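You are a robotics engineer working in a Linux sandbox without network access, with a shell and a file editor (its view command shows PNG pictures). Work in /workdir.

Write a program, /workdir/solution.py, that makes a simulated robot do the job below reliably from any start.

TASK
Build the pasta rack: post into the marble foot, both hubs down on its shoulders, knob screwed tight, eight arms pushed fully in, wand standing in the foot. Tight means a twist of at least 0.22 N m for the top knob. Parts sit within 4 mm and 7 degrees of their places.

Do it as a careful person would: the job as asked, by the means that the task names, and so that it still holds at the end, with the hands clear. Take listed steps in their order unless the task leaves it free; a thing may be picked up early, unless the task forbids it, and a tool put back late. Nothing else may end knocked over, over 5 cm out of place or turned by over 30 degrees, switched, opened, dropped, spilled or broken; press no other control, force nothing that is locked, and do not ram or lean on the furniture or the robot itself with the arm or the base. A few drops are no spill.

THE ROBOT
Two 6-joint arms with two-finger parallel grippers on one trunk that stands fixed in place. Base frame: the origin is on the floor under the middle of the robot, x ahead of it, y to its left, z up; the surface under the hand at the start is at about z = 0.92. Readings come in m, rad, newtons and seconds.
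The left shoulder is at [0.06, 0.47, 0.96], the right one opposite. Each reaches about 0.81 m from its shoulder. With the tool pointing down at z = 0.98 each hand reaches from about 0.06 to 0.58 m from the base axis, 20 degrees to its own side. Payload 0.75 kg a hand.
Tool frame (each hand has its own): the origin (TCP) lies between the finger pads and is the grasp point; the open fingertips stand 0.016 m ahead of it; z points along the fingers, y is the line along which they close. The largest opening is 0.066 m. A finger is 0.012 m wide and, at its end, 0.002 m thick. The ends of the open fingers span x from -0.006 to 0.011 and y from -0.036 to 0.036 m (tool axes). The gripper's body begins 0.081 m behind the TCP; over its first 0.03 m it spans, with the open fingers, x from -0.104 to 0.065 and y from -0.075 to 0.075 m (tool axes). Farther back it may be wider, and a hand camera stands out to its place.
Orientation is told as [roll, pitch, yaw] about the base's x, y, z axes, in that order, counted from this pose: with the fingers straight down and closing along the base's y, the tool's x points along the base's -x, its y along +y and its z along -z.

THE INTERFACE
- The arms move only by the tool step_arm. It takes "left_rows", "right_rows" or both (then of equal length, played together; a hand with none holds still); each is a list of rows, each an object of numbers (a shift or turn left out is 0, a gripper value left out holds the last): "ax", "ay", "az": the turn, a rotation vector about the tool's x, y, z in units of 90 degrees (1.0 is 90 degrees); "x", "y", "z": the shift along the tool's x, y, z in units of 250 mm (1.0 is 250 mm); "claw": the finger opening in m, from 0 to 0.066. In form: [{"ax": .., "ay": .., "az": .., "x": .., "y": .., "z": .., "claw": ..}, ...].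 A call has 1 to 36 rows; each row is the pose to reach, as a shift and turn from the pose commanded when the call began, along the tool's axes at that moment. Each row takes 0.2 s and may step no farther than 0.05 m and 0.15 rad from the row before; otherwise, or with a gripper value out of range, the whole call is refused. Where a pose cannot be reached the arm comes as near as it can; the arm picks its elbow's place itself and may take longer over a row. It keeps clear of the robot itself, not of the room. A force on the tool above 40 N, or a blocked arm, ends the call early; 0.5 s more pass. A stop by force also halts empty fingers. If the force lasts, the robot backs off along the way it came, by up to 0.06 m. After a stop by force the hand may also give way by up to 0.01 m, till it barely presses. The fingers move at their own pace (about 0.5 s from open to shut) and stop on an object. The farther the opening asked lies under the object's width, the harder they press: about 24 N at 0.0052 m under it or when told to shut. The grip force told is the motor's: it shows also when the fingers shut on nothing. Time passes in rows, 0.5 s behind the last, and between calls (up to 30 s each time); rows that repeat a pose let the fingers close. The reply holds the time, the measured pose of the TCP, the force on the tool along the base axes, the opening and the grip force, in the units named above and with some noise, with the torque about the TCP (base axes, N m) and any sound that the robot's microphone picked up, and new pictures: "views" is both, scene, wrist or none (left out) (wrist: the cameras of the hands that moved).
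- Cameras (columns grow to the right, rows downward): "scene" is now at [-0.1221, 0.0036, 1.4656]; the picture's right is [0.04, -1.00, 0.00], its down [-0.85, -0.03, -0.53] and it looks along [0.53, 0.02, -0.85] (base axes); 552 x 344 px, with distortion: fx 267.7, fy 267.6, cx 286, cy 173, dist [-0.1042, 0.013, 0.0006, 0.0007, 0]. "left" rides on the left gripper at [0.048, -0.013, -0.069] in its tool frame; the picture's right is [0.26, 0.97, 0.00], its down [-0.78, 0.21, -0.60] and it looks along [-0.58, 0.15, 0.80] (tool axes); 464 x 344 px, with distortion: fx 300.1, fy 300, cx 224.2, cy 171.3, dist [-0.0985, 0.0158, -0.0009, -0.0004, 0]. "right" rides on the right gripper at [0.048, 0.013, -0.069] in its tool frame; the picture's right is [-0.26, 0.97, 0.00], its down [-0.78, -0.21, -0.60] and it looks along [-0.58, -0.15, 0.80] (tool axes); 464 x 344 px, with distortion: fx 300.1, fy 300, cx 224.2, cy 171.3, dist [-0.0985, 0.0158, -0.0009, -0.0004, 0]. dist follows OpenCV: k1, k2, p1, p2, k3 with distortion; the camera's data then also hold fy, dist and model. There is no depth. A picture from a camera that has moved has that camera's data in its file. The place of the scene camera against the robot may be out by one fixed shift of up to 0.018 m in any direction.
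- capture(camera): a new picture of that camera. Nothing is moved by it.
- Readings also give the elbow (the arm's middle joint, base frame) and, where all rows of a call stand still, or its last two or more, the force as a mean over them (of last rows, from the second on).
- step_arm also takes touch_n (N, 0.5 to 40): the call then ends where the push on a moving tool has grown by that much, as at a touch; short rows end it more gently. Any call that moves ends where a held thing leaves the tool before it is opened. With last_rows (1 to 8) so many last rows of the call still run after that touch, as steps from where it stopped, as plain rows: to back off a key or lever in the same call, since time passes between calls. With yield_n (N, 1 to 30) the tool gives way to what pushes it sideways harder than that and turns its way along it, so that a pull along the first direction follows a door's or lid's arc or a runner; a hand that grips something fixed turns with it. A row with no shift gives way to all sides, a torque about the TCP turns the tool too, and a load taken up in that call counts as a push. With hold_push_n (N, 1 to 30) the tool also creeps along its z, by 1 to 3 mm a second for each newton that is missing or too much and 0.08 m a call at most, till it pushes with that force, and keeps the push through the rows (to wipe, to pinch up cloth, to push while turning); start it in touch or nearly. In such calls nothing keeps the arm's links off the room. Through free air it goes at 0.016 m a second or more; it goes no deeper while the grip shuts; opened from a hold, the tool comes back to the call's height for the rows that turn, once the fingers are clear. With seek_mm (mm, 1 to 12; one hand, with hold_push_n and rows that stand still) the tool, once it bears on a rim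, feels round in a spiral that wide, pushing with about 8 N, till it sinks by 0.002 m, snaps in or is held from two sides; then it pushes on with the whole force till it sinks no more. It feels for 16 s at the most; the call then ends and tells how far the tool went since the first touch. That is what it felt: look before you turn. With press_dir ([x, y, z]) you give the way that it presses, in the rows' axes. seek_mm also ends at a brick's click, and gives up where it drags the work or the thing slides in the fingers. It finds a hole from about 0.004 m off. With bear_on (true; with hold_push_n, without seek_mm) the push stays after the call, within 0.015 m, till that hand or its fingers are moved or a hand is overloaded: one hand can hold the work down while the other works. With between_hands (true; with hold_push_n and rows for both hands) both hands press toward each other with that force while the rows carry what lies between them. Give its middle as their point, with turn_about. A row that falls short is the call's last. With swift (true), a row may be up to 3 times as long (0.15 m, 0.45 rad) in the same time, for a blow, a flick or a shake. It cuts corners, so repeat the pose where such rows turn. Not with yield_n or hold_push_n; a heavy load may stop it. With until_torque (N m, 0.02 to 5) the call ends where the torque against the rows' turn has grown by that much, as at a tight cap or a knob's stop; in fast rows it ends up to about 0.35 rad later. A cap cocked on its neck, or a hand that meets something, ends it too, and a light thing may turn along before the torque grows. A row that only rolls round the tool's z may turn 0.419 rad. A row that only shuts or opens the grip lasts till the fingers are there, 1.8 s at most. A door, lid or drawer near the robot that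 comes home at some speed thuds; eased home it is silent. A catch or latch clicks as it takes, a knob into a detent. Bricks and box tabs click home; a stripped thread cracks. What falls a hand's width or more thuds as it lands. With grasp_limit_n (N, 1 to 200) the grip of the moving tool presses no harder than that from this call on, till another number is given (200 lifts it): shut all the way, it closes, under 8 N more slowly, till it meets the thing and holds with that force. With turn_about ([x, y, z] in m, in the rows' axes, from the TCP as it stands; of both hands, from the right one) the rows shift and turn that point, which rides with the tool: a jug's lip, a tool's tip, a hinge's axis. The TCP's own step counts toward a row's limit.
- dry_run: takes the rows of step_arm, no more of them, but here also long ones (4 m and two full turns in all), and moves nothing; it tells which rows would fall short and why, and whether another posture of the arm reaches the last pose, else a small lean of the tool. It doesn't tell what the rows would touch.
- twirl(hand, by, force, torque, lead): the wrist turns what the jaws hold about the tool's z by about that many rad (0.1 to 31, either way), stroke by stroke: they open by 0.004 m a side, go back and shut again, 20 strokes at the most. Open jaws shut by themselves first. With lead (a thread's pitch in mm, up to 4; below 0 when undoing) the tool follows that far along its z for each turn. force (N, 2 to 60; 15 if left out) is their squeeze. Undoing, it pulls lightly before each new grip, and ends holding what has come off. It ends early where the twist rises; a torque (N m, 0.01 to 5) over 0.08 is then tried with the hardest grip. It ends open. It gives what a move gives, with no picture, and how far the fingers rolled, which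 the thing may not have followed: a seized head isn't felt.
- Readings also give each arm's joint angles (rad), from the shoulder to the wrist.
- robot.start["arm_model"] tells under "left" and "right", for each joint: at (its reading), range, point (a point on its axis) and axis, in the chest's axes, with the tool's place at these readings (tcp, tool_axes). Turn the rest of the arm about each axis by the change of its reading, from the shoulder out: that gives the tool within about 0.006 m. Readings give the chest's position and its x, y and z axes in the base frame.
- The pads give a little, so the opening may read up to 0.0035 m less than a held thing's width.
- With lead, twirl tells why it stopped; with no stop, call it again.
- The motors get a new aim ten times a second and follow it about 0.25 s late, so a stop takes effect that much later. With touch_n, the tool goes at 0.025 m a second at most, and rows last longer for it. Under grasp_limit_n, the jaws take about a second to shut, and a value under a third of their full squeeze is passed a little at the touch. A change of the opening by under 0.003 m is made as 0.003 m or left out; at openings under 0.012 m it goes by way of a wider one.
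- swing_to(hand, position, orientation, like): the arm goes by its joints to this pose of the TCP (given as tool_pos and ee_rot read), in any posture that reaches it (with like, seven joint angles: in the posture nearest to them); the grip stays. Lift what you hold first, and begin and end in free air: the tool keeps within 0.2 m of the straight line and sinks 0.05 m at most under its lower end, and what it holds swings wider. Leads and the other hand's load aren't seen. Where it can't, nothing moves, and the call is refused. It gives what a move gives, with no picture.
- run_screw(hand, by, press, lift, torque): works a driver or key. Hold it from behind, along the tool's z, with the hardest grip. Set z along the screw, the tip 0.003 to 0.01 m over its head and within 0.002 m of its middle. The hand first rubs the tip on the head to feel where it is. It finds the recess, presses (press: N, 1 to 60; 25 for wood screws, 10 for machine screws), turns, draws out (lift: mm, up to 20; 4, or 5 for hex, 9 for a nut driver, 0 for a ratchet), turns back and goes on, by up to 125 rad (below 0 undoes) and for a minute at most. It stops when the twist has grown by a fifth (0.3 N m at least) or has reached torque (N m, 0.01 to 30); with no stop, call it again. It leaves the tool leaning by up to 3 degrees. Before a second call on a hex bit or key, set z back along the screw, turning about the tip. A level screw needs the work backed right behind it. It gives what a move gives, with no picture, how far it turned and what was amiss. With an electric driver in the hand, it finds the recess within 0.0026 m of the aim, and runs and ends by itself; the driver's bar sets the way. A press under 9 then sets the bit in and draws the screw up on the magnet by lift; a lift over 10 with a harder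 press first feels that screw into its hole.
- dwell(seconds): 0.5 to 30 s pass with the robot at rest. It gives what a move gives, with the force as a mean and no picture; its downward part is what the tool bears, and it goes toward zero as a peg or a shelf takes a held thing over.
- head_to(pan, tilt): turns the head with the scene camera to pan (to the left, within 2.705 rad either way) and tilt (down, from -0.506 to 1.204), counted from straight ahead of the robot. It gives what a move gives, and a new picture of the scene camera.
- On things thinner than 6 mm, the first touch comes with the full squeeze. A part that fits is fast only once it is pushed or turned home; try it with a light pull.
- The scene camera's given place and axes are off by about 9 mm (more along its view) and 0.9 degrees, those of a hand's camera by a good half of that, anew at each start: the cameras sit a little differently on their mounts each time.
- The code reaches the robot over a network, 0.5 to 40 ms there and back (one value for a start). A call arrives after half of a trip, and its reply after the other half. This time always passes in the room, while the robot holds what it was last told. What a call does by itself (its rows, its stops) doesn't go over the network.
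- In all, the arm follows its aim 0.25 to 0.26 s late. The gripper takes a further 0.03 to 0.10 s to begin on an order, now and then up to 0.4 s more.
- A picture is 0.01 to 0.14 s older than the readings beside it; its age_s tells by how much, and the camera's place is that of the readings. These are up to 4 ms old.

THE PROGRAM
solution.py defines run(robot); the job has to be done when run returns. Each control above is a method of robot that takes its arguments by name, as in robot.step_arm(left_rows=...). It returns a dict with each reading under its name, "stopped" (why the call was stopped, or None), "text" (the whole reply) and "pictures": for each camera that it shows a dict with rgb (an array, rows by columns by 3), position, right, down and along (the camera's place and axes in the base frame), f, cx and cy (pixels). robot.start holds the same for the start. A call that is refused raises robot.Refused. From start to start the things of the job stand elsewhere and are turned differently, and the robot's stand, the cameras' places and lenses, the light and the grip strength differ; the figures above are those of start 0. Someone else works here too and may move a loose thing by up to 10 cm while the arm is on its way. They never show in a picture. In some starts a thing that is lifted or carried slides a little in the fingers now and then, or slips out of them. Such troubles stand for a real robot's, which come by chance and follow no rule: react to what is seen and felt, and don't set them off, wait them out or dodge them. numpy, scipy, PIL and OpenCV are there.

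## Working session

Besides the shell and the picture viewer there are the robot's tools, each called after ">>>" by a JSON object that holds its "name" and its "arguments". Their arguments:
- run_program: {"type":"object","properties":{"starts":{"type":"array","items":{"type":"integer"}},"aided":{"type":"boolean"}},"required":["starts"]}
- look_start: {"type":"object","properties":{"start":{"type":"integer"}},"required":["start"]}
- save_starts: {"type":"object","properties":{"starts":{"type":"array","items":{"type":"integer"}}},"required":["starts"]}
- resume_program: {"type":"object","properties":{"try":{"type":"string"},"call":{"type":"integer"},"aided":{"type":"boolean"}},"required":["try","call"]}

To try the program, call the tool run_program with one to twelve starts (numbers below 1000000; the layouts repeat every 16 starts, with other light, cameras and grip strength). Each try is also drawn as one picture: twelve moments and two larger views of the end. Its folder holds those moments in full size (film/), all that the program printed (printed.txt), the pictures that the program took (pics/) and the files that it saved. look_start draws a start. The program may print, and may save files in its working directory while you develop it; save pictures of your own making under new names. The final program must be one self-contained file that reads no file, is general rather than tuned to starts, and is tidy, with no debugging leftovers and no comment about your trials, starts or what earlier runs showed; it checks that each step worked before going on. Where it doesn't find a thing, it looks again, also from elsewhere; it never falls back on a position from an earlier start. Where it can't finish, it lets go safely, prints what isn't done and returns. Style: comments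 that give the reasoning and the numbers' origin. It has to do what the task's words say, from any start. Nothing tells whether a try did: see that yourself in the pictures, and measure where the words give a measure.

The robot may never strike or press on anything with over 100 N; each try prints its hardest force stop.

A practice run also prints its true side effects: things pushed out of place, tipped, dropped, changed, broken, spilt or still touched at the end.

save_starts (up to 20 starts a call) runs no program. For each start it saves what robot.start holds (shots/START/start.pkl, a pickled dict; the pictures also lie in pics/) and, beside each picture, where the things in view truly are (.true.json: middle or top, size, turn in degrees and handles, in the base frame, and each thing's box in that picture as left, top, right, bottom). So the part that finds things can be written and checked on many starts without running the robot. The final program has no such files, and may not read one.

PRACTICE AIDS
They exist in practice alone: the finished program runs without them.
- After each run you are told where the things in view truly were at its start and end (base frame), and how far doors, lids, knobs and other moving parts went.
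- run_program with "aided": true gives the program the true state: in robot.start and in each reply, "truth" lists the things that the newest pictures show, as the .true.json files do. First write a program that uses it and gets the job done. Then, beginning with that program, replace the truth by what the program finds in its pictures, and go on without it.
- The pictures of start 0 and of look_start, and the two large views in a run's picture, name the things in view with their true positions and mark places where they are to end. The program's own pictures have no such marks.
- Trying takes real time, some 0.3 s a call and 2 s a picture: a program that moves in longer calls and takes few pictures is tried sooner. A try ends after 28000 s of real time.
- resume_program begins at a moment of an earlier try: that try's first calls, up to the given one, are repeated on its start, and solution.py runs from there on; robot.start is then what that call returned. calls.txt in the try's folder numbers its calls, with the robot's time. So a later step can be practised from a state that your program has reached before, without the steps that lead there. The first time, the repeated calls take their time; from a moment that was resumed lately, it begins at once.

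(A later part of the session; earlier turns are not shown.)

```bash
cd /workdir && cat runs/013_start0/printed.txt | cut -c1-150 | tail -18; awk '/^def fetch_aided/{f=1} f' runs/014_start0/solution.py | awk '/^def (run|put|insert)/{g=1} g' | cut -c1-220; cat runs/014_start0/printed.txt | cut -c1-120 | head -90
```

```text
12 lag 0.2 0.2 [ 0.12 -0.1   4.93] [0.01 0.36 5.61] -0.1 0.28 0.09 0.0309 0.0304 h 4.11 296
13 lag 0.3 0.3 [ 0.12 -0.07  5.49] [-0.1   0.94  6.01] -0.21 0.15 0.12 0.0309 0.0307 h 3.88 301
14 lag -0.0 -0.2 [ 0.17 -0.83  4.07] [0.19 0.23 4.71] 0.18 0.24 -0.05 0.0309 0.0304 h 3.55 306
15 lag 0.2 0.1 [ 0.2  -0.18  3.85] [-0.51  1.    4.35] -0.14 0.24 0.13 0.0307 0.0302 h 3.26 311
16 lag 0.3 0.2 [ 0.24 -0.14  3.65] [-0.18 -0.01  4.19] 0.15 0.24 0.12 0.0309 0.0304 h 3.04 316
17 lag 0.1 0.1 [ 0.31 -0.45  2.8 ] [0.24 0.44 3.4 ] 0.21 0.29 0.06 0.0307 0.0304 h 2.8 321
18 lag 0.5 0.3 [0.04 0.66 3.55] [ 0.66 -0.13  4.18] 0.01 0.24 -0.02 0.0309 0.0307 h 2.55 326
19 lag 0.1 0.1 [ 1.45 -2.04  2.89] [-0.22  0.36  3.44] 0.18 0.27 0.07 0.0307 0.0302 h 2.28 331
20 lag 0.1 0.0 [0.1  0.16 3.53] [-0.47  0.52  4.17] -0.16 0.26 0.08 0.0309 0.0307 h 2.14 336
21 lag 0.1 0.1 [ 0.42 -0.32  2.73] [-0.03  0.18  2.82] -0.09 0.23 0.05 0.0307 0.0304 h 1.77 341
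22 lag 0.4 0.4 [-0.02 -0.31  2.53] [-0.18  0.65  2.82] 0.03 0.25 0.04 0.0309 0.0304 h 1.57 346
23 lag 0.3 0.2 [0.53 0.3  0.91] [-1.08 -0.84  1.37] -0.01 0.41 -0.01 0.0307 0.0302 h 1.24 351
24 lag -0.0 -0.0 [-0.24  0.09  1.55] [-2.67 -1.78  1.95] 0.02 0.4 0.09 0.0311 0.0262 h 1.36 356
25 lag 0.3 0.2 [0.4  0.04 1.77] [-2.43 -1.89  1.84] -0.15 0.34 0.13 0.0307 0.026 h 1.24 361
26 lag 0.0 0.0 [ 0.02 -0.24  0.86] [-1.47 -1.28  1.19] -0.19 0.21 0.09 0.0307 0.026 h 1.3 366
27 lag 0.1 0.0 [-0.06 -0.23  1.25] [-1.86 -1.47  1.07] -0.27 0.32 0.01 0.0309 0.0258 h 1.43 371
28 lag 0.2 0.1 [ 0.2  -0.26  1.66] [-1.57 -1.51  0.98] -0.06 0.23 0.1 0.0309 0.026 h 1.35 376
29 lag -0.1 -0.1 [0.14 0.01 1.27] [-2.06 -1.69  1.28] -0.31 0.26 0.11 0.0309 0.0258 h 1.53 381
def run(robot):
    R,H,w,s=setup(robot,'/workdir/runs/013_start0/state_k2.pkl'); R.n=346
    part,seat=w.knob,s.knob; arm=H.arms[0]; M=H.motion; S=Screwing(H,part,seat); arm.claw=0.046; M.sync(arm)
    base=seat.parent.pose()@seat.local
    def swing(grip,angles,h,**kw):
        path=[arm.q]
        for a in angles: path.append(arm.solve_near(shifted(base@turn('z',a)@grip,h*UP),path[-1]))
        assert not np.isnan(path).any()
        M.follow(arm,path[1:],**kw)
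    def state(grip):
        K=inverse(base)@arm.pose()@inverse(grip); return heading(K[:3,0]),K[:3,3]
    grip=grips(33.5,50,[((0,0,27),4,slanted(70),(0,1,0),0)]).poses[0]
    arc=S.arc(arm,grip,[0,0.006]); A=np.array([a for a,q in arc]); h=0.001
    print(list(M.reply.keys()))
    for rep in range(3):
        M.settle(arm,shifted(base@turn('z',A[0])@grip,h*UP),0.8*MM,tries=4)
        if rep: M.fingers(arm,0,4)
        out=[]
        for a in A[2::2]:
            swing(grip,[a+4*DEG,a],h,learn=0); a2,p2=state(grip); out.append((wrap(a2-a)/DEG,*(p2*1e3),arm.moment[2],arm.width*1e3,*arm.force))
        print(np.array(out).T); print([t['yaw'] for t in truth_now(H,'right') if t['name']=='top knob'])
        M.fingers(arm,0.046,3); swing(grip,A[::-2].tolist()[1:]+[A[0]],h,hold=1)
['stopped', 'text', 'clock', 'left_tool_pos', 'left_ee_rot', 'left_wrist_force', 'left_moment', 'left_gripper_width', 'l
[[  0.07   0.3    0.23   0.35   0.47   0.27   0.61   0.54   0.48   0.63   0.9 ]
 [  0.09  -0.13   0.34  -0.16  -0.17   1.04   2.03   1.97   2.86   2.26   2.23]
 [  0.21   0.23   1.22   0.8    0.81  -0.94  -0.79  -0.78  -0.98  -0.86  -0.93]
 [  0.46   0.9    0.7    0.27   0.3    0.2   -1.11  -1.1   -1.42  -1.5   -1.58]
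 [  0.17   0.13   0.13   0.08   0.01   0.07   0.1    0.12   0.16   0.16   0.18]
 [ 46.4   46.4   46.4   46.4   46.4   46.4   46.4   46.4   46.4   46.4   46.4 ]
 [  5.4    5.     5.5    5.3    6.1   -5.9   -8.9   -8.4   -9.8  -11.1  -13.2 ]
 [-15.1  -13.5  -12.9  -11.5  -10.9    7.4    7.7    7.5    7.1    8.3    8.5 ]
 [  8.9    8.     7.3    8.3    8.4   -5.5   -7.2   -7.5   -7.6   -9.5  -10.1 ]]
[116.0]
[[  0.45   0.23   0.42   0.48   0.3    0.26   0.5    0.67   0.55   0.54   0.61]
 [  0.75   0.21   0.09   0.32   0.6    0.41  -0.11  -0.2   -0.37  -0.38  -0.92]
 [ -1.03  -0.96  -0.38  -1.02  -0.62  -0.24  -0.52  -0.14  -0.25  -0.23  -0.6 ]
 [  1.04   1.12   1.23   1.36   1.38   1.47   1.18   1.23   1.36   1.54   1.92]
 [  0.24   0.22   0.19   0.13   0.05   0.1    0.14   0.18   0.22   0.3    0.43]
 [ 30.7   30.7   30.7   30.7   30.7   30.7   30.4   30.4   30.4   30.4   30.2 ]
 [  5.5    4.4    5.6    7.     5.5   -6.9   -9.2   -8.3   -9.9  -11.2  -12.4 ]
 [-15.3  -12.8  -12.7  -12.4  -10.3    6.7    6.6    5.8    5.7    7.6    7.5 ]
 [  8.4    7.9    6.8    6.7    7.2    0.    -0.2    0.1   -0.4   -1.3   -2.6 ]]
[30.0]
[[  0.67   0.36   0.36   0.36   0.39   0.35   0.4    0.6    0.66   0.78   0.69]
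 [  0.65   0.33   1.13   0.9    1.09   1.38   0.19  -1.69  -1.91  -2.08  -2.5 ]
 [ -0.43  -0.39   0.39   0.62   0.94   0.    -0.42  -1.    -1.01  -1.41  -1.95]
 [  1.09   1.23   1.59   1.78   1.94   1.92   1.92   1.53   1.37   1.39   1.78]
 [  0.49   0.26   0.38   0.27   0.29   0.25   0.37   0.44   0.42   0.55   0.45]
 [ 31.1   29.6   29.    28.8   28.1   27.7   27.3   26.9   26.5   26.2   26.2 ]
 [  5.4    5.     5.1    6.8    7.8   -4.5   -6.5   -7.8   -9.3  -10.9  -13.6 ]
 [-15.3  -14.2  -13.8  -11.6  -12.4    4.1    4.5    3.     2.2    3.1    3.  ]
 [  8.7    7.6    7.7    7.8    9.3    0.2   -0.9   -1.    -0.4   -1.1   -1.6 ]]
[20.0]
```

```bash
cd /workdir && cat build.py && wc -l src/*.py tmp/*.py
```

```text
"""python3 build.py [dev_main]  -> solution.py (dev: imports the library, runs tmp/<dev_main>.py)"""
import sys,glob
src='\n\n'.join(open(f).read().rstrip('\n')+'\n' for f in sorted(glob.glob('/workdir/src/*.py')))
open('/workdir/tmp/lib.py','w').write(src)
if len(sys.argv)>1:
    if sys.argv[1]=='final': open('/workdir/solution.py','w').write(src)
    else: open('/workdir/solution.py','w').write(src+'\n\n'+open('/workdir/tmp/dev.py').read()+'\n\n'+open(f'/workdir/tmp/{sys.argv[1]}.py').read())
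   108 src/a_math.py
   174 src/b_shapes.py
   179 src/c_belief.py
   132 src/d_space.py
   120 src/e_motion.py
   311 src/f_vision.py
   115 src/g_finding.py
   105 src/h_parts.py
   318 src/i_hands.py
    50 src/j_fitting.py
    27 src/k_screwing.py
    16 tmp/a.py
    81 tmp/a_math.py
    20 tmp/b2.py
   117 tmp/bundle.py
    91 tmp/dev.py
     8 tmp/ed.py
    40 tmp/em.py
    29 tmp/em2.py
    41 tmp/em3.py
    43 tmp/fing.py
    32 tmp/geo.py
    34 tmp/kin.py
     4 tmp/kp.py
  1659 tmp/lib.py
    25 tmp/m1.py
     8 tmp/m2.py
    27 tmp/mock.py
     8 tmp/o1.py
    20 tmp/o10.py
    22 tmp/o2.py
    11 tmp/o3.py
    13 tmp/o4.py
    23 tmp/o5.py
    11 tmp/o6.py
     9 tmp/o7.py
    31 tmp/o8.py
    11 tmp/o9.py
    13 tmp/off.py
    15 tmp/plot.py
    12 tmp/sheet.py
    25 tmp/v1.py
    32 tmp/v2.py
    23 tmp/v3.py
   101 tmp/vis0.py
    47 tmp/x1.py
    18 tmp/x2.py
    28 tmp/x3.py
    16 tmp/x4.py
  4403 total
```

```bash
cd /workdir && cat src/a_math.py src/b_shapes.py
```

```text
from collections import namedtuple
from functools import lru_cache

import cv2
import numpy as np
from scipy.linalg import block_diag
from scipy.spatial.transform import Rotation

MM = 0.001
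DEG = np.pi / 180
UP = np.array([0.0, 0.0, 1.0])
TABLE = 0.92


# ---------------------------------------------------------------------------------------------
# Poses: 4 x 4 matrices. A "twist" is [shift, rotation vector] in the pose's own axes.
# ---------------------------------------------------------------------------------------------

def turn(axis, angle):
    """The pose (or a stack of them) that is turned about the x, y or z axis."""
    angle = np.asarray(angle, float)
    i, j = {'x': (1, 2), 'y': (2, 0), 'z': (0, 1)}[axis]
    T = np.tile(np.eye(4), angle.shape + (1, 1))
    T[..., i, i] = T[..., j, j] = np.cos(angle)
    T[..., j, i] = np.sin(angle)
    T[..., i, j] = -T[..., j, i]
    return T


def spins(count):
    return turn('z', np.arange(count) * 2 * np.pi / count)


def pose(position=(0, 0, 0), rotation=None):
    position = np.asarray(position, float)
    T = np.tile(np.eye(4), position.shape[:-1] + (1, 1))
    T[..., :3, 3] = position
    if rotation is not None:
        T[..., :3, :3] = rotation
    return T


def rot_exp(vector):
    return Rotation.from_rotvec(vector).as_matrix()


def rot_log(matrix):
    return Rotation.from_matrix(matrix).as_rotvec()


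def inverse(T):
    back = np.swapaxes(T[..., :3, :3], -1, -2)
    return pose(-(back @ T[..., :3, 3:])[..., 0], back)


def carry(T, points):
    return np.asarray(points, float) @ T[:3, :3].T + T[:3, 3]


def shifted(T, shift):
    """T moved by a shift that is given in the outer frame."""
    return pose(T[..., :3, 3] + shift, T[..., :3, :3])


def twisted(T, twist):
    return T @ pose(twist[..., :3], rot_exp(twist[..., 3:]))


def twist_between(A, B):
    D = inverse(A) @ B
    return np.concatenate([D[..., :3, 3], rot_log(D[..., :3, :3])], -1)


def adjoint(T):
    """Takes a small twist in T's axes to the outer frame, told about that frame's origin."""
    R, A = T[:3, :3], np.zeros((6, 6))
    A[:3, :3] = A[3:, 3:] = R
    A[:3, 3:] = np.cross(T[:3, 3], R.T).T
    return A


def axes_along(z, x):
    """The rotation whose z axis is z and whose x axis comes nearest to x."""
    z = unit(z)
    y = unit(np.cross(z, x))
    return np.stack([np.cross(y, z), y, np.broadcast_to(z, y.shape)], -1)


def spread(shift, angle):
    """Six standard deviations of a twist, from mm and degrees."""
    return np.r_[np.broadcast_to(shift, 3) * MM, np.broadcast_to(angle, 3) * DEG]


def norm(v):
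    return np.linalg.norm(v, axis=-1)


def unit(v):
    v = np.asarray(v, float)
    return v / np.maximum(norm(v), 1e-12)[..., None]


def wrap(angle, period=2 * np.pi):
    return (angle + period / 2) % period - period / 2


def heading(v):
    return np.arctan2(v[..., 1], v[..., 0])
# ---------------------------------------------------------------------------------------------
# Shapes. All sizes are in mm here and were measured in close pictures of the parts.
# ---------------------------------------------------------------------------------------------

class Shape:
    """Edges for the cameras to look for, and boxes for what it hides or may bump into."""

    def __init__(self, girth=1000):
        self.girth = girth * MM          # its smallest width, by which a camera tells its distance
        self.points, self.tangents = np.zeros((0, 3)), np.zeros((0, 3))
        self.boxes, self.halves, self.rounds = np.zeros((0, 4, 4)), np.zeros((0, 3)), np.zeros(0, bool)
        self.profile = self.sides = None

    def edge(self, points, tangents):
        self.points = np.vstack([self.points, points * MM])
        self.tangents = np.vstack([self.tangents, np.broadcast_to(unit(tangents), points.shape)])

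    def line(self, a, b, count):
        a, b = np.array(a, float), np.array(b, float)
        self.edge(a + (0.05 + 0.9 * (np.arange(count)[:, None] + 0.5) / count) * (b - a), b - a)

    def square(self, width, z, count, yaw=0.0):
        corners = carry(turn('z', yaw), [(x * width / 2, y * width / 2, z) for x, y in CORNERS])
        for i in range(4):
            self.line(corners[i - 1], corners[i], count)

    def ring(self, T, radius, count):
        around = turn('z', np.arange(count) * 2 * np.pi / count)
        self.edge(carry(T, radius * around[:, :3, 0]), around[:, :3, 1] @ T[:3, :3].T)

    def box(self, low, high, yaw=0.0, round_=False):
        low, high = np.array(low) * MM, np.array(high) * MM
        self.boxes = np.concatenate([self.boxes, [turn('z', yaw) @ pose((low + high) / 2)]])
        self.halves, self.rounds = np.vstack([self.halves, (high - low) / 2]), np.r_[self.rounds, round_]
        return self

    def drum(self, radius, z0, z1):
        return self.box((-radius, -radius, z0), (radius, radius, z1), round_=True)

    def block(self, width, z0, z1, across, along, rims, yaw=0.0):
        for z in rims:
            self.square(width, z, across, yaw)
        for x, y in CORNERS:
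            ends = [(x * width / 2, y * width / 2, z) for z in (z0, z1)]
            self.line(*carry(turn('z', yaw), ends), along)
        self.box((-width / 2, -width / 2, z0), (width / 2, width / 2, z1), yaw)

    def lathe(self, profile, spacing, around):
        """A turned shape from (radius, z) corners, of which only the outline is looked for."""
        self.profile, sides = np.array(profile) * MM, []
        for (r0, z0), (r1, z1) in zip(profile, profile[1:]):
            count = int((z1 - z0) / spacing + 0.4)
            for t in (np.arange(count) + 0.5) / max(count, 1):
                sides.append(((r0 + t * (r1 - r0)) * MM, (z0 + t * (z1 - z0)) * MM, (r1 - r0) / (z1 - z0)))
        self.sides = np.array(sides)
        for radius, z in profile:
            self.ring(pose(z * UP), radius, around)
        return self

    def corners(self, T):
        """Sixteen points round each of its boxes and drums, at the pose T."""
        square = np.repeat(CORNERS, 2, 0)
        rims = np.where(self.rounds[:, None, None], spins(8)[:, :2, 0], square)
        points = np.concatenate([np.insert(rims, 2, z, -1) for z in (-1, 1)], 1) * self.halves[:, None]
        boxes = T @ self.boxes
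        return points @ np.swapaxes(boxes[:, :3, :3], 1, 2) + boxes[:, None, :3, 3]

    def outline(self, eye):
        """Points on the edges and their directions, for an eye at this place."""
        if self.profile is None:
            return self.points, self.tangents
        points, tangents = [self.points], [self.tangents]
        r, z, slope = self.sides.T
        graze = (r + slope * (eye[2] - z)) / max(norm(eye[:2]), 1e-6)
        for way in (1, -1):
            a = heading(eye) + way * np.arccos(np.clip(graze, -1, 1))
            points.append(np.c_[r * np.cos(a), r * np.sin(a), z][abs(graze) < 0.97])
            tangents.append(unit(np.c_[slope * np.cos(a), slope * np.sin(a), np.ones_like(a)])[abs(graze) < 0.97])
        points, tangents = np.vstack(points), np.vstack(tangents)
        # A point is on the outline if the line of sight through it misses the body.
        along = self.profile[:, 0].max() * np.sinh(np.linspace(-3, 3, 25)) / 4
        sight = points[:, None] + along[:, None] * unit(points - eye)[:, None]
        radii, heights = self.profile.T
        depth = np.minimum(np.interp(sight[..., 2], heights, radii) - norm(sight[..., :2]),
                           np.minimum(sight[..., 2] - heights[0], heights[-1] - sight[..., 2]))
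        keep = depth.max(1) < 0.1 * MM
        return points[keep], tangents[keep]


CORNERS = ((1, 1), (-1, 1), (-1, -1), (1, -1))
FOOT_TOP, TENON, SHOULDERS, POST_TOP, STUD_TIP = 35, 28, (220, 285), 314, 328
WAND_HOLE = (52, -52)
HUB, HUB_TOP, ROD, WAND, KNOB_TOP = 64, 30, 140, 165, 38


def foot_shape():
    shape = Shape(150)
    shape.block(150, 0, FOOT_TOP, 14, 3, (0, FOOT_TOP))
    shape.square(19, FOOT_TOP, 4)
    shape.ring(pose(WAND_HOLE + (FOOT_TOP,)), 5.4, 10)
    return shape


def post_shape():
    """From the tenon's end up. The last square step is turned by 45 degrees."""
    shape = Shape(26)
    shape.block(17.7, 0, TENON, 3, 4, (0,))
    shape.block(26, TENON, SHOULDERS[0], 3, 16, (TENON, SHOULDERS[0]))
    shape.block(19.6, *SHOULDERS, 3, 8, SHOULDERS[1:])
    shape.block(12.8, SHOULDERS[1], POST_TOP, 2, 4, (POST_TOP,), 45 * DEG)
    return shape.drum(3, POST_TOP, STUD_TIP)


def hub_shape(hole):
    """About its middle, for it is the same either way up."""
    shape = Shape(45)
    shape.block(HUB, -HUB_TOP / 2, HUB_TOP / 2, 8, 4, (-HUB_TOP / 2, HUB_TOP / 2))
    for way in (1, -1):
        shape.square(hole, way * HUB_TOP / 2, 4)
    for k in range(4):
        shape.ring(turn('z', k * np.pi / 2) @ pose((HUB / 2, 0, 0)) @ turn('y', np.pi / 2), 5.7, 10)
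    return shape


def rod_shape():
    shape = Shape(11).drum(5.5, -ROD / 2, ROD / 2)
    return shape.lathe([(4.05, -ROD / 2), (5.5, 2 - ROD / 2), (5.5, ROD / 2 - 2), (4.05, ROD / 2)], 9, 12)


def wand_shape():
    """About its middle, the head at +z."""
    shape = Shape(10).drum(5, -WAND / 2, 55).drum(7, 55, WAND / 2)
    return shape.lathe([(3.3, -WAND / 2), (5.05, -80.5), (5.05, 52.3), (7.1, 56.8), (7.1, 78.6), (4.4, WAND / 2)], 9, 12)


def knob_shape():
    shape = Shape(30).drum(12, 0, 6).drum(9, 6, 18).drum(17, 18, KNOB_TOP)
    return shape.lathe([(11.9, 0), (11.9, 2.7), (9, 8.3), (9.1, 15), (15.8, 21.1), (17, 31.9), (12, 38.4)], 3, 24)


def rest_shape():
    """The rods lie along its x axis, across two rails."""
    shape = Shape().box((-50, -155, 0), (50, 155, 4))
    for way in (1, -1):
        shape.box((way * 35 - 4, -155, 4), (way * 35 + 4, 155, 21))
    return shape


@lru_cache(64)
def fingers_shape(width):
    """Both fingers at this opening (m), in tool axes. The lines are their outlines in their own
    camera, and the hulls what they cover there."""
    shape = Shape()
    shape.hulls = []
    for way in (1, -1):
        def place(*points):
            return (np.array(points) + (0, width / MM / 2, 0)) * (1, way, 1)
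        shape.line(*place((8.74, 2.10, 15), (15.91, 17.03, -20)), 14)
        shape.line(*place((9, -0.09, 15.34), (0.5, -0.09, 15.34)), 5)
        shape.line(*place((-1.09, -0.18, 15), (-19.11, 4.85, -35)), 14)
        for x0, x1, thick, z0, z1 in ((-6, 11, 5, 8, 16), (-8, 13, 10, -4, 8), (-14, 17, 17, -20, -4),
                                      (-21, 25, 28, -45, -20), (-21, 32, 36, -81, -45)):
            shape.box(*np.sort(place((x0, 0, z0), (x1, thick, z1)), 0))
        shape.hulls += [MM * place((10.5, -1, 16), (10.5, 2, 16), (-1, -1, 16), (-1, 2, 16),
                                   (25, -1, -45), (25, 21, -45), (-21, -1, -55), (-10, 21, -55)),
                        MM * place(*[(x, y, z) for x, z in ((25, -43), (32, -52), (25, -70), (0, -70)) for y in (-1, 34)])]
    return shape


# The arm's links, each in its own frame. The gripper's body is as the task tells it.
UPPER_ARM = Shape().box((-40, -50, 0), (75, 50, 345))
FOREARM = Shape().box((-40, -50, -35), (40, 50, 325))
GRIPPER = Shape().box((-40, -75, -115), (40, 75, -81)).box((-104, -35, -140), (0, 35, -81))
GRIPPER.box((0, -35, -125), (65, 35, -69)).box((-45, -50, -225), (45, 50, -115))
```

```bash
cd /workdir && cat src/c_belief.py src/d_space.py
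```

```text
# ---------------------------------------------------------------------------------------------
# What the robot believes. The arms are several degrees off their readings, so their errors, the
# cameras' mounts and the places of all parts are estimated together, in one Kalman filter.
# ---------------------------------------------------------------------------------------------

class Belief:
    def __init__(self):
        self.mean, self.cov = np.zeros(0), np.zeros((0, 0))

    def enrol(self, sigmas):
        slot = slice(len(self.mean), len(self.mean) + len(sigmas))
        self.mean = np.pad(self.mean, (0, len(sigmas)))
        self.cov = np.pad(self.cov, (0, len(sigmas)))
        self.fade(slot, 0.0, np.diag(np.square(sigmas)))
        return slot

    def fade(self, slot, keep, doubt):
        """Keep this share of what is known of a slot, and add new doubt."""
        self.mean[slot] *= keep
        self.cov[slot] *= keep
        self.cov[:, slot] *= keep
        self.cov[slot, slot] += doubt


class Thing:
    """A part. Its pose is held in its parent's frame: a hand, another part or (None) the room."""

    def __init__(self, belief, name, shape):
        self.belief, self.name, self.shape = belief, name, shape
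        self.slot = belief.enrol(np.zeros(6))
        self.parent = self.anchor = self.play = None

    @property
    def known(self):
        return self.anchor is not None and getattr(self.parent, 'known', True)

    def put(self, parent, local, doubt, play=np.zeros(6), frame=np.eye(4)):
        """Doubt: how well this pose is known. Play: how a small knock moves it. Both are standard
        deviations in a frame that is given in the thing's own."""
        self.parent, self.anchor = parent, local
        doubt, self.play = (adjoint(frame) @ np.diag(s ** 2) @ adjoint(frame).T for s in (doubt, play))
        self.belief.fade(self.slot, 0.0, doubt)

    def loosen(self, knocks):
        self.belief.fade(self.slot, 1.0, knocks ** 2 * self.play)

    def local(self):
        return twisted(self.anchor, self.belief.mean[self.slot])

    def pose(self):
        return self.parent.pose() @ self.local() if self.parent else self.local()

    def jacobian(self):
        """How its pose follows the belief, as twists in the base frame."""
        J = self.parent.jacobian() if self.parent else np.zeros((6, len(self.belief.mean)))
        J[:, self.slot] += adjoint(self.pose())
        return J


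# The chain of either arm, from robot.start["arm_model"]; the right is the left's mirror image.
# The readings have a seventh joint, the third, that never moves.
SIDES = {'left': -1, 'right': 1}
MOVING = [0, 1, 3, 4, 5, 6]
ELBOW, FORE, HAND = np.array([0.059549, 0, 0.3]), 0.3, 0.1997
ELBOW_KINK = np.arctan2(ELBOW[0], ELBOW[2])
# The joints' ranges less 0.05 rad for their lag; the elbow also stays 0.13 rad short of straight.
LOWEST = np.array([-3.0, -1.76, ELBOW_KINK + 0.13, -3.0, -1.78, -3.0])
HIGHEST = np.array([3.0, 1.17, 3.05, 3.0, 2.15, 3.0])
FINGERS_DOWN = np.diag([-1.0, 1.0, -1.0])
WIDE_OPEN = 0.066


def links(side, q):
    """The frames behind each of the six joints, from the shoulder; the last is the tool's."""
    q = np.moveaxis(np.asarray(q, float), -1, 0)
    waist = turn('z', side * q[0])
    upper = waist @ turn('y', q[1])
    fore = upper @ pose(ELBOW) @ turn('y', q[2])
    rolled = fore @ pose(FORE * UP) @ turn('z', side * q[3])
    bent = rolled @ turn('y', q[4])
    return waist, upper, fore, rolled, bent, bent @ turn('z', side * q[5]) @ pose(HAND * UP)


def postures(side, T):
    """The two sets of joint angles (elbow up, wrist either way) for a tool pose, or NaN."""
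    wrist = T[..., :3, 3] - HAND * T[..., :3, 2]
    out, upper = norm(wrist[..., :2]), norm(ELBOW)
    fold = ((wrist ** 2).sum(-1) - upper ** 2 - FORE ** 2) / (2 * upper * FORE)
    fold = np.arccos(np.where(abs(fold) < 1, fold, np.nan))
    lean = np.arctan2(out, wrist[..., 2]) - np.arctan2(FORE * np.sin(fold), upper + FORE * np.cos(fold))
    M = inverse(turn('z', heading(wrist)) @ turn('y', lean + fold)) @ T
    return np.stack([np.stack([
        side * heading(wrist), lean - ELBOW_KINK, fold + ELBOW_KINK,
        side * np.arctan2(way * M[..., 1, 2], way * M[..., 0, 2]),
        way * np.arccos(np.clip(M[..., 2, 2], -1, 1)),
        side * np.arctan2(way * M[..., 2, 1], -way * M[..., 2, 0])], -1) for way in (1, -1)], -2)


def joint_twists(side, frames):
    """What a turn of each joint does, as twists in the frames' outer frame."""
    axes = np.array([f[:3, k] * (side if k == 2 else 1) for f, k in zip(frames, (2, 1, 1, 2, 1, 2))])
    return np.c_[np.cross([f[:3, 3] for f in frames], axes), axes].T


class Arm:
    # What is left over after joint offsets and the shoulder's place: it changes with the posture.
    SLOP = spread(0.45, 0.1)
    # The cameras' nominal places on the grippers, as the readings give them.
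    MOUNTS = {'left': pose((0.04813, -0.01279, -0.06997), rot_exp([-0.54348, -0.41855, 1.26322])),
              'right': pose((0.04801, 0.01254, -0.06979), rot_exp([-0.44817, -0.58284, 1.75862]))}

    def __init__(self, belief, name):
        self.belief, self.name, self.side = belief, name, SIDES[name]
        self.shoulder = pose((0.06, -0.47 * self.side, 0.96))
        self.offsets = belief.enrol(np.array([1.2, 1.0, 1.2, 3.0, 3.0, 3.5]) * DEG)
        self.base = belief.enrol(spread(5, (0.45, 0.45, 0)))
        self.slop = belief.enrol(self.SLOP)
        self.mount = belief.enrol(spread((3.5, 4, 7), 0.45))
        self.fingers = Thing(belief, 'fingers', None)
        self.fingers.put(self, np.eye(4), spread(0.05, 0.02))
        self.q = self.aim = self.width = self.grip = self.force = self.moment = None
        self.claw = self.opening = self.held_width = WIDE_OPEN

    def read(self, reply):
        """Take up new readings. The told TCP is finer than the told joints, so it refines them."""
        told = {key[len(self.name) + 1:]: value for key, value in reply.items() if key.startswith(self.name + '_')}
        q = np.array(told['joint angles'])[MOVING]
        frames = [self.shoulder @ f for f in links(self.side, q)]
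        tool = pose(told['tool_pos'], Rotation.from_euler('xyz', told['ee_rot']).as_matrix() @ FINGERS_DOWN)
        weight = 1 / spread(0.08, 0.04)
        J = adjoint(inverse(frames[-1])) @ joint_twists(self.side, frames) * weight[:, None]
        q += np.linalg.solve(J.T @ J + np.eye(6) / 0.0006 ** 2, J.T @ (weight * twist_between(frames[-1], tool)))
        if self.q is not None:
            keep = np.exp(-norm(q - self.q) / 1.5)
            self.belief.fade(self.slop, keep, np.diag(self.SLOP ** 2) * (1 - keep ** 2))
        self.q, self.width, self.grip = q, told['gripper_width'], told['finger_force']
        self.force, self.moment = np.array(told.get('mean force', told['wrist_force'])), np.array(told['moment'])
        self.fingers.shape = fingers_shape(self.width)

    def true_base(self):
        return twisted(self.shoulder, self.belief.mean[self.base])

    def frames(self, q):
        base = self.true_base()
        return [base @ f for f in links(self.side, q + self.belief.mean[self.offsets])]

    def pose(self, q=None):
        """Where the tool truly is at these readings."""
        return twisted(self.frames(self.q if q is None else q)[-1], self.belief.mean[self.slop])

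    def jacobian(self, q=None):
        frames = self.frames(self.q if q is None else q)
        J = np.zeros((6, len(self.belief.mean)))
        J[:, self.offsets] = joint_twists(self.side, frames)
        J[:, self.base] = adjoint(self.shoulder)
        J[:, self.slop] = adjoint(frames[-1])
        return J

    def lens(self):
        return twisted(self.MOUNTS[self.name], self.belief.mean[self.mount])

    def solve(self, T):
        """The two readings at which the tool truly is at T; NaN for one that is out of range."""
        slop = twisted(np.eye(4), self.belief.mean[self.slop])
        q = wrap(postures(self.side, inverse(self.true_base()) @ T @ inverse(slop)) - self.belief.mean[self.offsets])
        return np.where(((q > LOWEST) & (q < HIGHEST)).all(-1, keepdims=True), q, np.nan)

    def solve_near(self, T, q):
        """The reading for T in the posture of q, or NaN."""
        both = self.solve(T)
        gaps = np.nan_to_num(abs(both - q[..., None, :]).max(-1), nan=9.0)
        best = np.take_along_axis(both, gaps.argmin(-1)[..., None, None], -2)[..., 0, :]
        return np.where(gaps.min(-1)[..., None] < 1.4, best, np.nan)

    def ease(self, q):
        """How far (rad) a posture is from joint stops and from a straight wrist or elbow."""
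        true = q + self.belief.mean[self.offsets]
        return np.nan_to_num(np.min([(q - LOWEST).min(-1), (HIGHEST - q).min(-1), true[..., 2] - LOWEST[2],
                                     abs(true[..., 4]) - 0.15, abs(q[..., 4]) - 0.15], 0), nan=-1.0)
# ---------------------------------------------------------------------------------------------
# Free space. Everything is a set of boxes, and ways are planned in joint space.
# ---------------------------------------------------------------------------------------------

class Stuck(Exception):
    """A step didn't work; the caller may look again and try anew."""


FAR = 0.04      # gaps are only worked out up to this
# Besides the worktop and the robot's own stand: the kitchen's things stand behind the parts, a
# row of low ones first, then jugs and machines. Their zones are kept free as a whole.
WORKTOP = Shape().box((200, -1200, 0), (1500, 1200, 920))
ROOM = Shape().box((-400, -700, 0), (200, 700, 890)).box((-400, -130, 0), (0, 130, 1700))
ROOM.box((690, -900, 0), (1500, 900, 1400)).box((540, -900, 0), (700, -230, 1090))
BACK_ROW = Shape().box((550, -230, 0), (700, 900, 990))
PLINTH = Shape().box((-170, -90, -80), (90, 90, 45))


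def boxes_of(shape, T):
    return T[..., None, :, :] @ shape.boxes, shape.halves


def joined(sets):
    return np.concatenate([s[0] for s in sets], -3), np.concatenate([s[1] for s in sets])


def gaps_between(moving, others):
    """For each of n placings of a set of boxes, its least gap to the other boxes.

    The gap is the widest separation along the 15 axes that can part two boxes."""
    (A, half_a), (B, half_b) = moving, others
    B = np.broadcast_to(B, (len(A),) + B.shape[-3:])
    reach_a, reach_b = (np.einsum('nkij,kj->nki', abs(T[..., :3, :3]), h) for T, h in ((A, half_a), (B, half_b)))
    apart = abs(A[:, :, None, :3, 3] - B[:, None, :, :3, 3]) - reach_a[:, :, None] - reach_b[:, None]
    n, i, j = np.nonzero((apart < FAR).all(-1))
    D = inverse(A[n, i]) @ B[n, j]
    own, their = np.broadcast_to(np.eye(3), (len(n), 3, 3)), np.swapaxes(D[:, :3, :3], 1, 2)
    axes = unit(np.concatenate([own, their, np.cross(own[:, :, None], their[:, None]).reshape(-1, 9, 3)], 1))
    gap = (abs(axes @ D[:, :3, 3:]) - abs(axes) @ half_a[i, :, None]
           - abs(axes @ D[:, :3, :3]) @ half_b[j, :, None])[..., 0]
    least = np.full(len(A), FAR)
    np.minimum.at(least, n, np.where(norm(axes) > 0.5, gap, -1.0).max(1))
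    return least


def hand_boxes(tool, width):
    """The gripper's body and its fingers, as two sets."""
    return boxes_of(GRIPPER, tool), boxes_of(fingers_shape(width), tool)


def arm_boxes(arm, q, width):
    frames = arm.frames(q)
    return joined([boxes_of(UPPER_ARM, frames[1]), boxes_of(FOREARM, frames[2]), *hand_boxes(frames[-1], width)])


class Space:
    """What one arm may bump into, with the fingers this wide and these (shape, pose) loads."""

    def __init__(self, arm, obstacles, width, loads=(), touched=()):
        self.arm, self.width, self.loads = arm, width, loads
        self.obstacles = joined(obstacles)
        self.touched = joined(touched) if touched else None     # these only fingers and load may touch
        self.plinth = boxes_of(PLINTH, arm.shoulder)

    def gaps(self, q, fine=1):
        """The least gap at each posture; that of fingers and load counts fine times."""
        frames = self.arm.frames(np.atleast_2d(q))
        body, fingers = hand_boxes(frames[-1], self.width)
        upper, fore = boxes_of(UPPER_ARM, frames[1]), boxes_of(FOREARM, frames[2])
        loads = [boxes_of(shape, frames[-1] @ T) for shape, T in self.loads]
        hand = joined([body, fingers] + loads)
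        gaps = [gaps_between(joined([upper, fore, body]), self.obstacles),
                gaps_between(joined([fingers] + loads), self.obstacles) * fine,
                gaps_between(hand, self.plinth), gaps_between(hand, upper)]
        if loads:
            gaps.append(gaps_between(joined(loads), fore))
        if self.touched:
            gaps.append(gaps_between(joined([upper, fore, body]), self.touched))
        return np.min(gaps, 0)

    def route(self, start, goal, margin, random):
        """Joint angles to go by, from start to goal (RRT-connect, then shortcuts), or None."""
        ends = np.array([start, goal])
        at_ends = np.minimum(self.gaps(ends) - 1.5 * MM, margin)

        def free(a, b):
            q = np.linspace(a, b, int(abs(b - a) @ SWEEP / 0.012) + 2)
            # Near its ends a way may be as tight as they are.
            from_ends = abs(q[:, None] - ends) @ SWEEP
            needed = np.minimum(margin, (at_ends + 0.1 * np.maximum(from_ends - 0.03, 0)).min(1))
            return all((self.gaps(q[part]) >= needed[part]).all()
                       for part in (slice(2, None, 5), np.arange(len(q)) % 5 != 2) if len(q[part]))

        if free(start, goal):
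            return [start, goal]
        trees = [([start], [None]), ([goal], [None])]
        for attempt in range(900):
            (nodes, parents), (others, _) = trees[attempt % 2], trees[1 - attempt % 2]
            wish = np.clip(start + random.random() * (goal - start) + random.normal(size=6) * ROAM, LOWEST, HIGHEST)
            near = int((abs(nodes - wish) @ SWEEP).argmin())
            new = nodes[near] + (wish - nodes[near]) * min(1, random.uniform(0.05, 0.4) / (abs(wish - nodes[near]) @ SWEEP))
            if not free(nodes[near], new):
                continue
            nodes.append(new)
            parents.append(near)
            meet = int((abs(others - new) @ SWEEP).argmin())
            if free(new, others[meet]):
                way = []
                for (nodes, parents), k in zip(trees, (len(nodes) - 1, meet)[::1 - 2 * (attempt % 2)]):
                    way.reverse()
                    while k is not None:
                        way.append(nodes[k])
                        k = parents[k]
                return self.shortened(way, free)
        return None

    @staticmethod
    def shortened(way, free):
        short, k = [way[0]], 0
        while k < len(way) - 1:
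            k = next(j for j in range(len(way) - 1, k, -1) if j == k + 1 or free(way[k], way[j]))
            short.append(way[k])
        for _ in range(3):
            for k in range(1, len(short) - 1):
                nearer = short[k] + 0.35 * ((short[k - 1] + short[k + 1]) / 2 - short[k])
                if free(short[k - 1], nearer) and free(nearer, short[k + 1]):
                    short[k] = nearer
        return short


SWEEP = np.array([0.6, 0.6, 0.45, 0.2, 0.22, 0.12])     # m that the hand sweeps per rad of each joint
ROAM = np.array([0.4, 0.5, 0.5, 0.8, 0.8, 0.8])
```

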